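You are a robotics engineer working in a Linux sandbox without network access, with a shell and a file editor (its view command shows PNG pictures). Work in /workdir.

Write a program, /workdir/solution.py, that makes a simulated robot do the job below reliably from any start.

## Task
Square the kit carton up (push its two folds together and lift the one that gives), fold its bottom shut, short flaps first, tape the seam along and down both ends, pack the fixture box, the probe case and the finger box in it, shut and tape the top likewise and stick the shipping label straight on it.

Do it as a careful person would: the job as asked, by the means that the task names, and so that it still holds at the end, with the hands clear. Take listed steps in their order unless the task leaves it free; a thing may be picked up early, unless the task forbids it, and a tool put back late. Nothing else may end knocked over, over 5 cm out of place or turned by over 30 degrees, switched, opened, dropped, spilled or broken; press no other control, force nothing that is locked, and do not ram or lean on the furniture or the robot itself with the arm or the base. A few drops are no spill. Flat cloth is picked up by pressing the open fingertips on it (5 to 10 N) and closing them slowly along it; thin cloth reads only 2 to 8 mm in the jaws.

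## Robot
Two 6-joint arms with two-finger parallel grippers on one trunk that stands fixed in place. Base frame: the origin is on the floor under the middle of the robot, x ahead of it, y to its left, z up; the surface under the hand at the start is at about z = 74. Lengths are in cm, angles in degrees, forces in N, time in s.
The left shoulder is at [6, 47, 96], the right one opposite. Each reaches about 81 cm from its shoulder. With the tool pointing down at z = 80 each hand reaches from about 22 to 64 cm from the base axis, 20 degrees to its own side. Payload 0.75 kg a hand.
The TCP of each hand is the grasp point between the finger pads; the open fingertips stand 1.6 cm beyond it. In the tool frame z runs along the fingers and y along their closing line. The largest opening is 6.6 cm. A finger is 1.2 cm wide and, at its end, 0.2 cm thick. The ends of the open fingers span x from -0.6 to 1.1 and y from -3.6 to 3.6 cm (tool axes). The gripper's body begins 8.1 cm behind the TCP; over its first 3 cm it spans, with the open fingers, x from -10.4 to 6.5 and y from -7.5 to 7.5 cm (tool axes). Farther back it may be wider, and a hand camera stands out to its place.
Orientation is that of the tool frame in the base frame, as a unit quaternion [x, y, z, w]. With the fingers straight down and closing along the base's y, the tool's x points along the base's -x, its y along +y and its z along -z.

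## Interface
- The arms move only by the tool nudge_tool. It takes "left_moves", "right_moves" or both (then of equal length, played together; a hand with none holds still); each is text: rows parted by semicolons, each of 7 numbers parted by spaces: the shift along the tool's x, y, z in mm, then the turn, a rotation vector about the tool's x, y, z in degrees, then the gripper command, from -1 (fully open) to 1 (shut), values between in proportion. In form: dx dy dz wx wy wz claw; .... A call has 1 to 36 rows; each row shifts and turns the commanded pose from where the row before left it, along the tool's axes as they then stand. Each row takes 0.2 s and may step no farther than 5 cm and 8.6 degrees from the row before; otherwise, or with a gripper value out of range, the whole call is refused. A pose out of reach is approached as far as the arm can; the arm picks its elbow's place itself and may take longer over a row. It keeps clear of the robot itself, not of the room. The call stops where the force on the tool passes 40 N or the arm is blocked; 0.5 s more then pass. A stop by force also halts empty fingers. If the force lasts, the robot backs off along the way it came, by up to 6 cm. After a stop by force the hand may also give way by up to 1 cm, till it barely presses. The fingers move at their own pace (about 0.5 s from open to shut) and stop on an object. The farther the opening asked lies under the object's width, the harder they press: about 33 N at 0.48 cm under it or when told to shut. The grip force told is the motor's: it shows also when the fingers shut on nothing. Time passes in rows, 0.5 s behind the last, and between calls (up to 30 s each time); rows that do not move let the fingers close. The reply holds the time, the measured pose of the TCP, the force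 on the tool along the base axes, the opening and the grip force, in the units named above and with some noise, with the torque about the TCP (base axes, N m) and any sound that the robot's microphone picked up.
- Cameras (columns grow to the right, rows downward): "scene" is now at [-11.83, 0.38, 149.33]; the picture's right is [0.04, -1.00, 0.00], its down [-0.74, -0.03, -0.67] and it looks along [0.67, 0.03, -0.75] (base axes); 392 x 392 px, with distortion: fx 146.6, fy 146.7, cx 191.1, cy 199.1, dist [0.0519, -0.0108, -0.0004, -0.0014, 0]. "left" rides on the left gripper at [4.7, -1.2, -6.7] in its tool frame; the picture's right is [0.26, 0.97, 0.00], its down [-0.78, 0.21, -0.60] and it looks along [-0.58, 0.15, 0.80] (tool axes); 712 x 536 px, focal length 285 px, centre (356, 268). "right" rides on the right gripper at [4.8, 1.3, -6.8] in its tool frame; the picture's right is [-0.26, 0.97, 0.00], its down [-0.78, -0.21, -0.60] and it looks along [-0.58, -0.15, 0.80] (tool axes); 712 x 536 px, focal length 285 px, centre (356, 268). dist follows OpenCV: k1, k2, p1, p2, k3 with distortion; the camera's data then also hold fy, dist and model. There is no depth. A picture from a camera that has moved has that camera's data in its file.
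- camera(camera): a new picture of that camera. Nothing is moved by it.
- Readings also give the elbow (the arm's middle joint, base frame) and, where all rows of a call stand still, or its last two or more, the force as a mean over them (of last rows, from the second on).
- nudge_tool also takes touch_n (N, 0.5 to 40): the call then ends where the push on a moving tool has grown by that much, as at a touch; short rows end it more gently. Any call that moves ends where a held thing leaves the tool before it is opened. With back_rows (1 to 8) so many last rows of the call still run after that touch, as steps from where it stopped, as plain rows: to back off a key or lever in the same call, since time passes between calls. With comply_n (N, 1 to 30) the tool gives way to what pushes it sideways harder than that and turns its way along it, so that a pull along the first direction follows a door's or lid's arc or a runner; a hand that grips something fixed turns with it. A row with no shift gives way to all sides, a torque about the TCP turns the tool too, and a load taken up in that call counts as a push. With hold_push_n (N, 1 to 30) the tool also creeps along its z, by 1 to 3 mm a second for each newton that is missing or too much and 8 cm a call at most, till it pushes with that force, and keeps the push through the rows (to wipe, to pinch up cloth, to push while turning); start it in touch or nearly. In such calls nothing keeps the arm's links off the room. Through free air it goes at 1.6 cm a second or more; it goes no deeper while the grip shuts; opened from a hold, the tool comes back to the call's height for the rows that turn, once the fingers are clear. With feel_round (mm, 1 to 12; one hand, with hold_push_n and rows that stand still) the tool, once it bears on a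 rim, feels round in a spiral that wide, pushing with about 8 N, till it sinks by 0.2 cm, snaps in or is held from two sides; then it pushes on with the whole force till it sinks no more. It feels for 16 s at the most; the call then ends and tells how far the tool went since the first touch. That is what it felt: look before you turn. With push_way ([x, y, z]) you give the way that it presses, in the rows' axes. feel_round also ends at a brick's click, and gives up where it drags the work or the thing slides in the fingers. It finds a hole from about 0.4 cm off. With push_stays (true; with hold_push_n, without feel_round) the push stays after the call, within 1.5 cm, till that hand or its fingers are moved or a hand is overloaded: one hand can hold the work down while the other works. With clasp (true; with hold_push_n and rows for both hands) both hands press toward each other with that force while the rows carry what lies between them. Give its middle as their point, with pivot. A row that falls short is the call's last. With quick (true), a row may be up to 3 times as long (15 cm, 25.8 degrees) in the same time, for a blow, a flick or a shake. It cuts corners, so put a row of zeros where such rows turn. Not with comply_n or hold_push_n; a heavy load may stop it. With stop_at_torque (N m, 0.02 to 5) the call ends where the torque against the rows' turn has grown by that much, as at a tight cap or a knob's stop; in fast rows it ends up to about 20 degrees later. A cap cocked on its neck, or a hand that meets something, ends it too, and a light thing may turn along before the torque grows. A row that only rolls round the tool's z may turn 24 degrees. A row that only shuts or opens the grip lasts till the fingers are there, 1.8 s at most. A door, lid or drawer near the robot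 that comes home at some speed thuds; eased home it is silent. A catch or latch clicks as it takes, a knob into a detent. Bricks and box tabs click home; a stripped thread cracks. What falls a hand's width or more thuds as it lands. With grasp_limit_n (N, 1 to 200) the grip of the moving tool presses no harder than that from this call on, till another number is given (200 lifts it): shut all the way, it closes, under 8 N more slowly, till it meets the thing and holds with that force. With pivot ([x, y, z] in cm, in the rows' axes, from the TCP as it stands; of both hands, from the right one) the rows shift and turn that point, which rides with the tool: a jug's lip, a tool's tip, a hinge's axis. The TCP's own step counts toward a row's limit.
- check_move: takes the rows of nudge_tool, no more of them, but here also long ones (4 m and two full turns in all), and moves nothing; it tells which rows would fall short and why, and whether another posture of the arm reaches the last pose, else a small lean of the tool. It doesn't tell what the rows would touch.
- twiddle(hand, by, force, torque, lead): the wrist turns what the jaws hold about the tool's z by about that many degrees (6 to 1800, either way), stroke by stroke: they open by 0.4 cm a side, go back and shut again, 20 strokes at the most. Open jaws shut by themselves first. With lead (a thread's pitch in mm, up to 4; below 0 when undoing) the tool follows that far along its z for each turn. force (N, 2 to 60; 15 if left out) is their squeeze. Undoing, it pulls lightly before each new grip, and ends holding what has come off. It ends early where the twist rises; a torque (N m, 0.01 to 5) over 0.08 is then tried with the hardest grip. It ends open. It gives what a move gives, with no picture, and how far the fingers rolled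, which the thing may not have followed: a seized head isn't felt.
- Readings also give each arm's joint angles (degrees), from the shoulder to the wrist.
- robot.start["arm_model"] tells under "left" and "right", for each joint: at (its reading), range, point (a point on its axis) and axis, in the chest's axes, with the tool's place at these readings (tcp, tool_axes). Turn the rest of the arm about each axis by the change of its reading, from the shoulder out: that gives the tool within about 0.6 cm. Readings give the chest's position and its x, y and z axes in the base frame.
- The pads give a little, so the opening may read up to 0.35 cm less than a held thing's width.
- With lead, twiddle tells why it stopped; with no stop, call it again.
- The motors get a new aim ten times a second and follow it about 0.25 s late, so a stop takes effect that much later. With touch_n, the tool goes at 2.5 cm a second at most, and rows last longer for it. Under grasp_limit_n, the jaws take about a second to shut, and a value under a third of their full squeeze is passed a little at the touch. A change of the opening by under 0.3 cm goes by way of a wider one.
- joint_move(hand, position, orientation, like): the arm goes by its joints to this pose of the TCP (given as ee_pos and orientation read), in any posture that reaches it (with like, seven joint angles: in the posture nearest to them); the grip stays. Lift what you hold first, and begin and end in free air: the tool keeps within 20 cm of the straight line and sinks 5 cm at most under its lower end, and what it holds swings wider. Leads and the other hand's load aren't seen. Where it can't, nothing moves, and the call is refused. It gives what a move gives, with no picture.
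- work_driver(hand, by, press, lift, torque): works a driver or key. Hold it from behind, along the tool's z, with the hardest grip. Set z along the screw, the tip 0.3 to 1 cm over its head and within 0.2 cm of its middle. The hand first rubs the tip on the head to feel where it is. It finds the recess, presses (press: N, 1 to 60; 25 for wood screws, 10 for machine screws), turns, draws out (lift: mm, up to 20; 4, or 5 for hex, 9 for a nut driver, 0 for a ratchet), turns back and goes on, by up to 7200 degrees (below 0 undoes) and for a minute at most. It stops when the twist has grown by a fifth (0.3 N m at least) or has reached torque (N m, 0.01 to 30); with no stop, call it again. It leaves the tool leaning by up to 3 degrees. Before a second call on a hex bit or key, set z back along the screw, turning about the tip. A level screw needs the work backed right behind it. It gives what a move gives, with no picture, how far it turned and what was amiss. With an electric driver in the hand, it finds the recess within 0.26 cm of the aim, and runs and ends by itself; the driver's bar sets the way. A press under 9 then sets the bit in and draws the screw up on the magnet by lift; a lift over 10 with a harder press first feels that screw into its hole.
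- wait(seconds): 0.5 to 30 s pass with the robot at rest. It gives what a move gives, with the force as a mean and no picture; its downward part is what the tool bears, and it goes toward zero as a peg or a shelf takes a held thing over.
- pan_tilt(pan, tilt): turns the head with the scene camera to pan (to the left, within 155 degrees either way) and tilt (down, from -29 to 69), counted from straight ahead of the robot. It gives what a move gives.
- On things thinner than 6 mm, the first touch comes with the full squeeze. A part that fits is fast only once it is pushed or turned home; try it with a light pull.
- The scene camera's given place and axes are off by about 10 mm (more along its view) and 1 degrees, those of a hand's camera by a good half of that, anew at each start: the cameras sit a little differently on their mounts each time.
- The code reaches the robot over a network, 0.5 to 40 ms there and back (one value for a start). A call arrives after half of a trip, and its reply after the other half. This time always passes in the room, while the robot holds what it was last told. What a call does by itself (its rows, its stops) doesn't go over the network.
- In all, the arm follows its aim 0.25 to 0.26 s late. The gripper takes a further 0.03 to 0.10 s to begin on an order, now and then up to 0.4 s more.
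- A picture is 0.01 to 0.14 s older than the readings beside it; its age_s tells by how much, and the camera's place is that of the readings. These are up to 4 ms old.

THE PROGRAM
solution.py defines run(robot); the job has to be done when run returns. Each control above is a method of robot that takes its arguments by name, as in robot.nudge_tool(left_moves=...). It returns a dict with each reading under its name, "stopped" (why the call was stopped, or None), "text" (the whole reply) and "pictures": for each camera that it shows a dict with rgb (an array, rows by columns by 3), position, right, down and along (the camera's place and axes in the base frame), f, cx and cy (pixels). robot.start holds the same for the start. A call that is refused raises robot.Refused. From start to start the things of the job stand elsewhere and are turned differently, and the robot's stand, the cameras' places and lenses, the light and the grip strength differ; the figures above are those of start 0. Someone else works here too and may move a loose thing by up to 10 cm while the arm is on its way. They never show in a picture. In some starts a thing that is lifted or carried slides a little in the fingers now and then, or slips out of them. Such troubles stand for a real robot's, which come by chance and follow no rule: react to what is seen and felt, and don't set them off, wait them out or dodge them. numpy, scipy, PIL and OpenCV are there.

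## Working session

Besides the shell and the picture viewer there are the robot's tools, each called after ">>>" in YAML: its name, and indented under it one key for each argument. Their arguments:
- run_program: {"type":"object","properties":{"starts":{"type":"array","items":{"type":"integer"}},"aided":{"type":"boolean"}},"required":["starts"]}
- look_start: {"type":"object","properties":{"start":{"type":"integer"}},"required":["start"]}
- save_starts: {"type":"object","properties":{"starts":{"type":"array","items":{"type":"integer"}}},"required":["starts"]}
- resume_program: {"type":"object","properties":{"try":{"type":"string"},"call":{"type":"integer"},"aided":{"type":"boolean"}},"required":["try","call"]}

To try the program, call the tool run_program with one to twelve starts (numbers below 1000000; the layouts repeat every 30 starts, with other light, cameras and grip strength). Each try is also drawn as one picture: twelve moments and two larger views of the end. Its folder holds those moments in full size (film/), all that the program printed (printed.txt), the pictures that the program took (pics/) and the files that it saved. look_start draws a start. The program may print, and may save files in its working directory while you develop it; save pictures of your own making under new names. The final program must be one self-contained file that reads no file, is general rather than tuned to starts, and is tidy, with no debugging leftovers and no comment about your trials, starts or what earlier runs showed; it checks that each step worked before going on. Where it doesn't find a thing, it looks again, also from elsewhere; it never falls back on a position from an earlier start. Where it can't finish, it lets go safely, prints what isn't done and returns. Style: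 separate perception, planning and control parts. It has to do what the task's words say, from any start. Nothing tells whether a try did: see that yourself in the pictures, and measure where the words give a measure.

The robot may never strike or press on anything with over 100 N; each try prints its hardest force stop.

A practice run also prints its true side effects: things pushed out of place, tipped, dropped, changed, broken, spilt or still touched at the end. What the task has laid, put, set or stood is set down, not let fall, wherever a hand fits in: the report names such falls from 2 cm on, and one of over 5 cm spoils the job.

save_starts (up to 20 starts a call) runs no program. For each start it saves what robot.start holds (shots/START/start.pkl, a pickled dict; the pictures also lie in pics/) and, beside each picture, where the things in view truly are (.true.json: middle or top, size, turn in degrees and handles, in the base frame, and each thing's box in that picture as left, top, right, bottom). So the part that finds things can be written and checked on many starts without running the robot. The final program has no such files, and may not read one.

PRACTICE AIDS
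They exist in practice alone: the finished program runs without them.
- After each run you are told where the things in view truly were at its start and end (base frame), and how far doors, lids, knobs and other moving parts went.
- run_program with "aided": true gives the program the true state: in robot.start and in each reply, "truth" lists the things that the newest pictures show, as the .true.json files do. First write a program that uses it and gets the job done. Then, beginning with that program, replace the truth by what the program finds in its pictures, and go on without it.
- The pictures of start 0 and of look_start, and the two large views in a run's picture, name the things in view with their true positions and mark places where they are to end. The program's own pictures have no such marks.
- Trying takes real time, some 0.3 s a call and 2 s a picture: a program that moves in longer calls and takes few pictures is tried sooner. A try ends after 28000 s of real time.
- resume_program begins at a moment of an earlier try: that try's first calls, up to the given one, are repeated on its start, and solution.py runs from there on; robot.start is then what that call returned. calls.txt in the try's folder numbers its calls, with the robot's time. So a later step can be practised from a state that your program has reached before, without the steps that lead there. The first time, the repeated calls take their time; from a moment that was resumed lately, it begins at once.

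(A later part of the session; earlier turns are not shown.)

View /workdir/v/a.png

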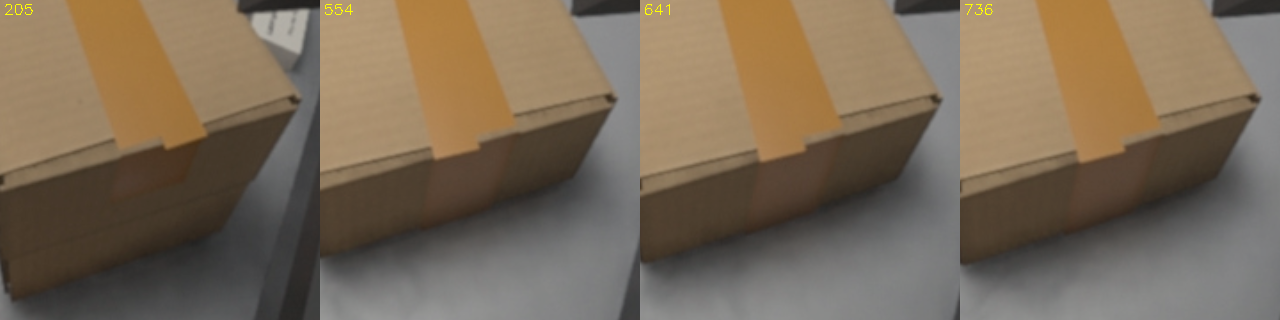

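```bash
cd /workdir; wc -l src/*.py; grep -n "tape_shows" -r src | head
```

```text
   110 src/base0.py
   132 src/base1.py
   166 src/dev.py
   128 src/dev_old.py
    25 src/e1.py
    19 src/e10.py
     9 src/e11.py
    20 src/e12.py
    22 src/e13.py
    46 src/e14.py
    25 src/e15.py
    25 src/e16.py
    21 src/e17.py
    26 src/e18.py
    19 src/e19.py
    11 src/e2.py
    12 src/e20.py
    23 src/e21.py
    18 src/e22.py
    27 src/e23.py
     9 src/e24.py
    15 src/e25.py
    18 src/e26.py
    15 src/e27.py
    16 src/e28.py
    17 src/e29.py
    22 src/e3.py
    24 src/e30.py
    25 src/e4.py
    14 src/e5.py
    18 src/e6.py
    17 src/e7.py
    14 src/e8.py
    19 src/e9.py
    11 src/p0_head.py
    94 src/p1_geometry.py
   151 src/p2_things.py
   300 src/p3_control.py
   195 src/p4a_camera.py
   131 src/p4b_find.py
   184 src/p5_carton.py
   125 src/p6_tape.py
   157 src/p7_pack.py
   316 src/p8_job.py
    43 src/vis0.py
  2834 total
src/dev.py:100:wrapfn('tape_shows',lambda r,*a:log('  tape',np.array(r)))
src/p4b_find.py:100:def tape_shows(views, carton):
src/p8_job.py:208:        if min(tape_shows(views, self.carton)) < 0.7:
```

```bash
cd /workdir; cat src/p4b_find.py
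```

```text
# ======================================================================================
# Perception: finding and checking the things
# ======================================================================================

CARTON_SPREADS = [5, 5, 8, 2] + [5] * 8
BACKDROP = 63.0  # behind this x stands the leaflet, whose pictures have the colour of card
SEEN = 0.4  # the likeness from which a thing counts as found


def find_flat_carton(view):
    """The flat carton, roughly, or None."""
    card = morph(paint(view.unrolled(on_table(50, 0), 30, 50, 2), "card"), cv2.MORPH_OPEN, 13)
    for rim in cv2.findContours(card, cv2.RETR_EXTERNAL, cv2.CHAIN_APPROX_SIMPLE)[0]:
        corners = cv2.boxPoints(cv2.minAreaRect(rim)) / 2 + [20, -50]
        across, along = sorted(np.diff(corners[:3], axis=0), key=np.linalg.norm)
        lengths = np.linalg.norm([across, along], axis=1)
        if abs(lengths - [2 * (LONG_HINGE + FLAP), 2 * (HALF_LENGTH + HALF_WIDTH)]).max() < 4:
            return Carton(on_table(*corners.mean(0), wrap(heading_of(along) - 90, 180)))
    return None


def fit_outline(views, model, spreads, leeway):
    """Fits numbers from which a model gives the carton, within a leeway in cm.

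    Gives that carton and, for each view that shows enough of it, the share of its outline that fits.
    """
    def gaps(x):
        blocks = model(x).blocks()
        return [outline_gaps(blocks, view, rim) for view, rim in zip(views, rims)]
    numbers = np.zeros(len(spreads))
    for near, scales in ((leeway, (30, 10, 3)), (1, (2, 1))):
        carton = model(numbers)
        masks = [paint(view.colour, "card") | paint(view.colour, "amber") & (carton.bottom[0] > 45) for view in views]
        rims = [outline_rays(view, mask, carton.blocks(), near * view.pixels_per_cm(carton.place))
                for view, mask in zip(views, masks)]
        numbers = fit(lambda x: np.concatenate(gaps(x)), spreads, numbers, scales)
    counted = [gap[(gap < 2.5) | ~view.looks_past(BACKDROP, rim)] for view, rim, gap in zip(views, rims, gaps(numbers))]
    return model(numbers), [np.mean(abs(gap) < 2.5) for gap in counted if len(gap) > 25] or [0.0]


def calibrate(views, flat):
    """Finds the joints' offsets, the arms' lean and the cameras' mounts with which all views agree on the flat carton."""
    def model(x):
        for camera, own in zip(cameras, x[3:].reshape(-1, 14)):
            camera.mount = twist(own[:6])
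            if camera.arm:
                foot = frame(camera.arm.shoulder)
                camera.arm.offset, camera.arm.lean = own[6:12], foot @ twist([0, 0, 0, *own[12:], 0]) @ inv(foot)
        for view in views:
            view.place()
        return flat.changed(np.r_[x[:3], np.zeros(9)])
    cameras, spreads = list(dict.fromkeys(view.camera for view in views)), [3, 3, 3]
    for camera in cameras:
        spreads += [0.4, 0.4, 1, 0.5, 0.5, 0.5] + [3] * 6 + [0.4] * 2 if camera.arm else [1, 1, 2] + [1] * 11
    return fit_outline(views, model, spreads, 6)


def fit_carton(views, guesses, leeway=6):
    """The carton that, starting from one of the guesses, fits the views best, and the share of its outline that fits."""
    fits = [fit_outline(views, guess.changed, CARTON_SPREADS, leeway) for guess in guesses]
    return max(((carton, np.mean(shares)) for carton, shares in fits), key=lambda found: found[1])


def find_thing(view, thing, middle, span, allowed=None):
    """A thing that lies level, within a span (x, y) of a point: its pose, with x away from the robot, and its likeness."""
    pose, score = search(view, thing, frame(middle), [*span, 0, 0, 0, thing.period / 2], allowed)
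    if score < 0.55 and thing.toppled:
        other = find_thing(view, thing.toppled, middle + (thing.toppled.height - thing.height) * Z, span, allowed)
        if other[1] > score + 0.1:
            return other
    pose = search(view, thing, pose, [1.2, 1.2, 0, 0, 0, 6], coloured=0.2)[0]  # by its edges, which glare doesn't shift
    return frame(pose[:3, 3], rot(Z, wrap(heading_of(pose[:3, 0]), thing.period))), score


def find_inside(view, box, carton, level):
    """A box in the open carton: its pose and likeness. It lies flat at that level, unless another pose fits much better."""
    def in_sight(points):
        eye = view.pose[:3, 3]
        return carton.holds(points) & carton.holds(points + (eye - points) * (TABLE + RIM - 3 - points[:, 2:]) / (eye - points)[:, 2:])

    def at(height):
        return find_thing(view, box, apply(carton.place, [0, 0, height + box.size[2] / 2]), (11, 11), in_sight)

    def better(other):
        return other if other[1] > found[1] + 0.1 else found
    found = at(level)
    for height in {FLOOR, FLOOR + 3} - {level} if found[1] < 0.6 else ():
        found = better(at(height))
    if 0.15 < found[1] < 0.55:
        found = better(search(view, box, found[0], [1.5, 1.5, 2, 35, 25, 8], in_sight))
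    return found


def agree(thing, A, B, within):
    """Whether two level poses of a thing are much the same."""
    turn = wrap(heading_of(A[:3, 0]) - heading_of(B[:3, 0]), thing.period)
    return np.linalg.norm(A[:3, 3] - B[:3, 3]) < within and abs(turn) < 8 * within


def tape_shows(views, carton):
    """The shares of the right end, the seam and the left end on which tape is seen."""
    end, lid, shares = HALF_LENGTH + CARD, carton.lid, []
    for first, last, normal in (((-end, lid - 1), (-end, lid - 3), -Y), ((1 - end, lid), (end - 1, lid), Z),
                                ((end, lid - 1), (end, lid - 3), Y)):
        points = apply(carton.place, [[[x, y, z] for x in (-1, 1, -5.5, 5.5)] for y, z in np.linspace(first, last, 12)])
        taped = np.zeros((12, 2), bool)
        for view in views:
            if (view.pose[:3, 3] - points[0, 0]) @ carton.place[:3, :3] @ normal > 0:
                colour = sample(cv2.GaussianBlur(view.colour, (0, 0), 1), view.project(points)) + 0.02
                warmth = np.log(colour[..., 0] / colour[..., 2])
                taped |= warmth[:, :2] > np.maximum(warmth[:, 2:].max(1, keepdims=True), 0.45) + 0.12
        shares.append(taped.mean())
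    return shares


class Sight:
    """The robot's cameras."""

    def __init__(self, motion):
        self.motion = motion
        self.cameras = {name: Camera(picture, motion.arms.get(name)) for name, picture in motion.robot.start["pictures"].items()}

    def view(self, name):
        return View(self.motion.picture(name), self.cameras[name])

    def viewpoint(self, arm, target, R, distance):
        """The tool pose with axes R from which the hand's camera sees the target clear of the fingers."""
        seat = self.cameras[arm.name].seat
        return arm.raised(tip_at(target, R, apply(seat, distance * unit([0, -0.3, 1]))), TABLE)
```

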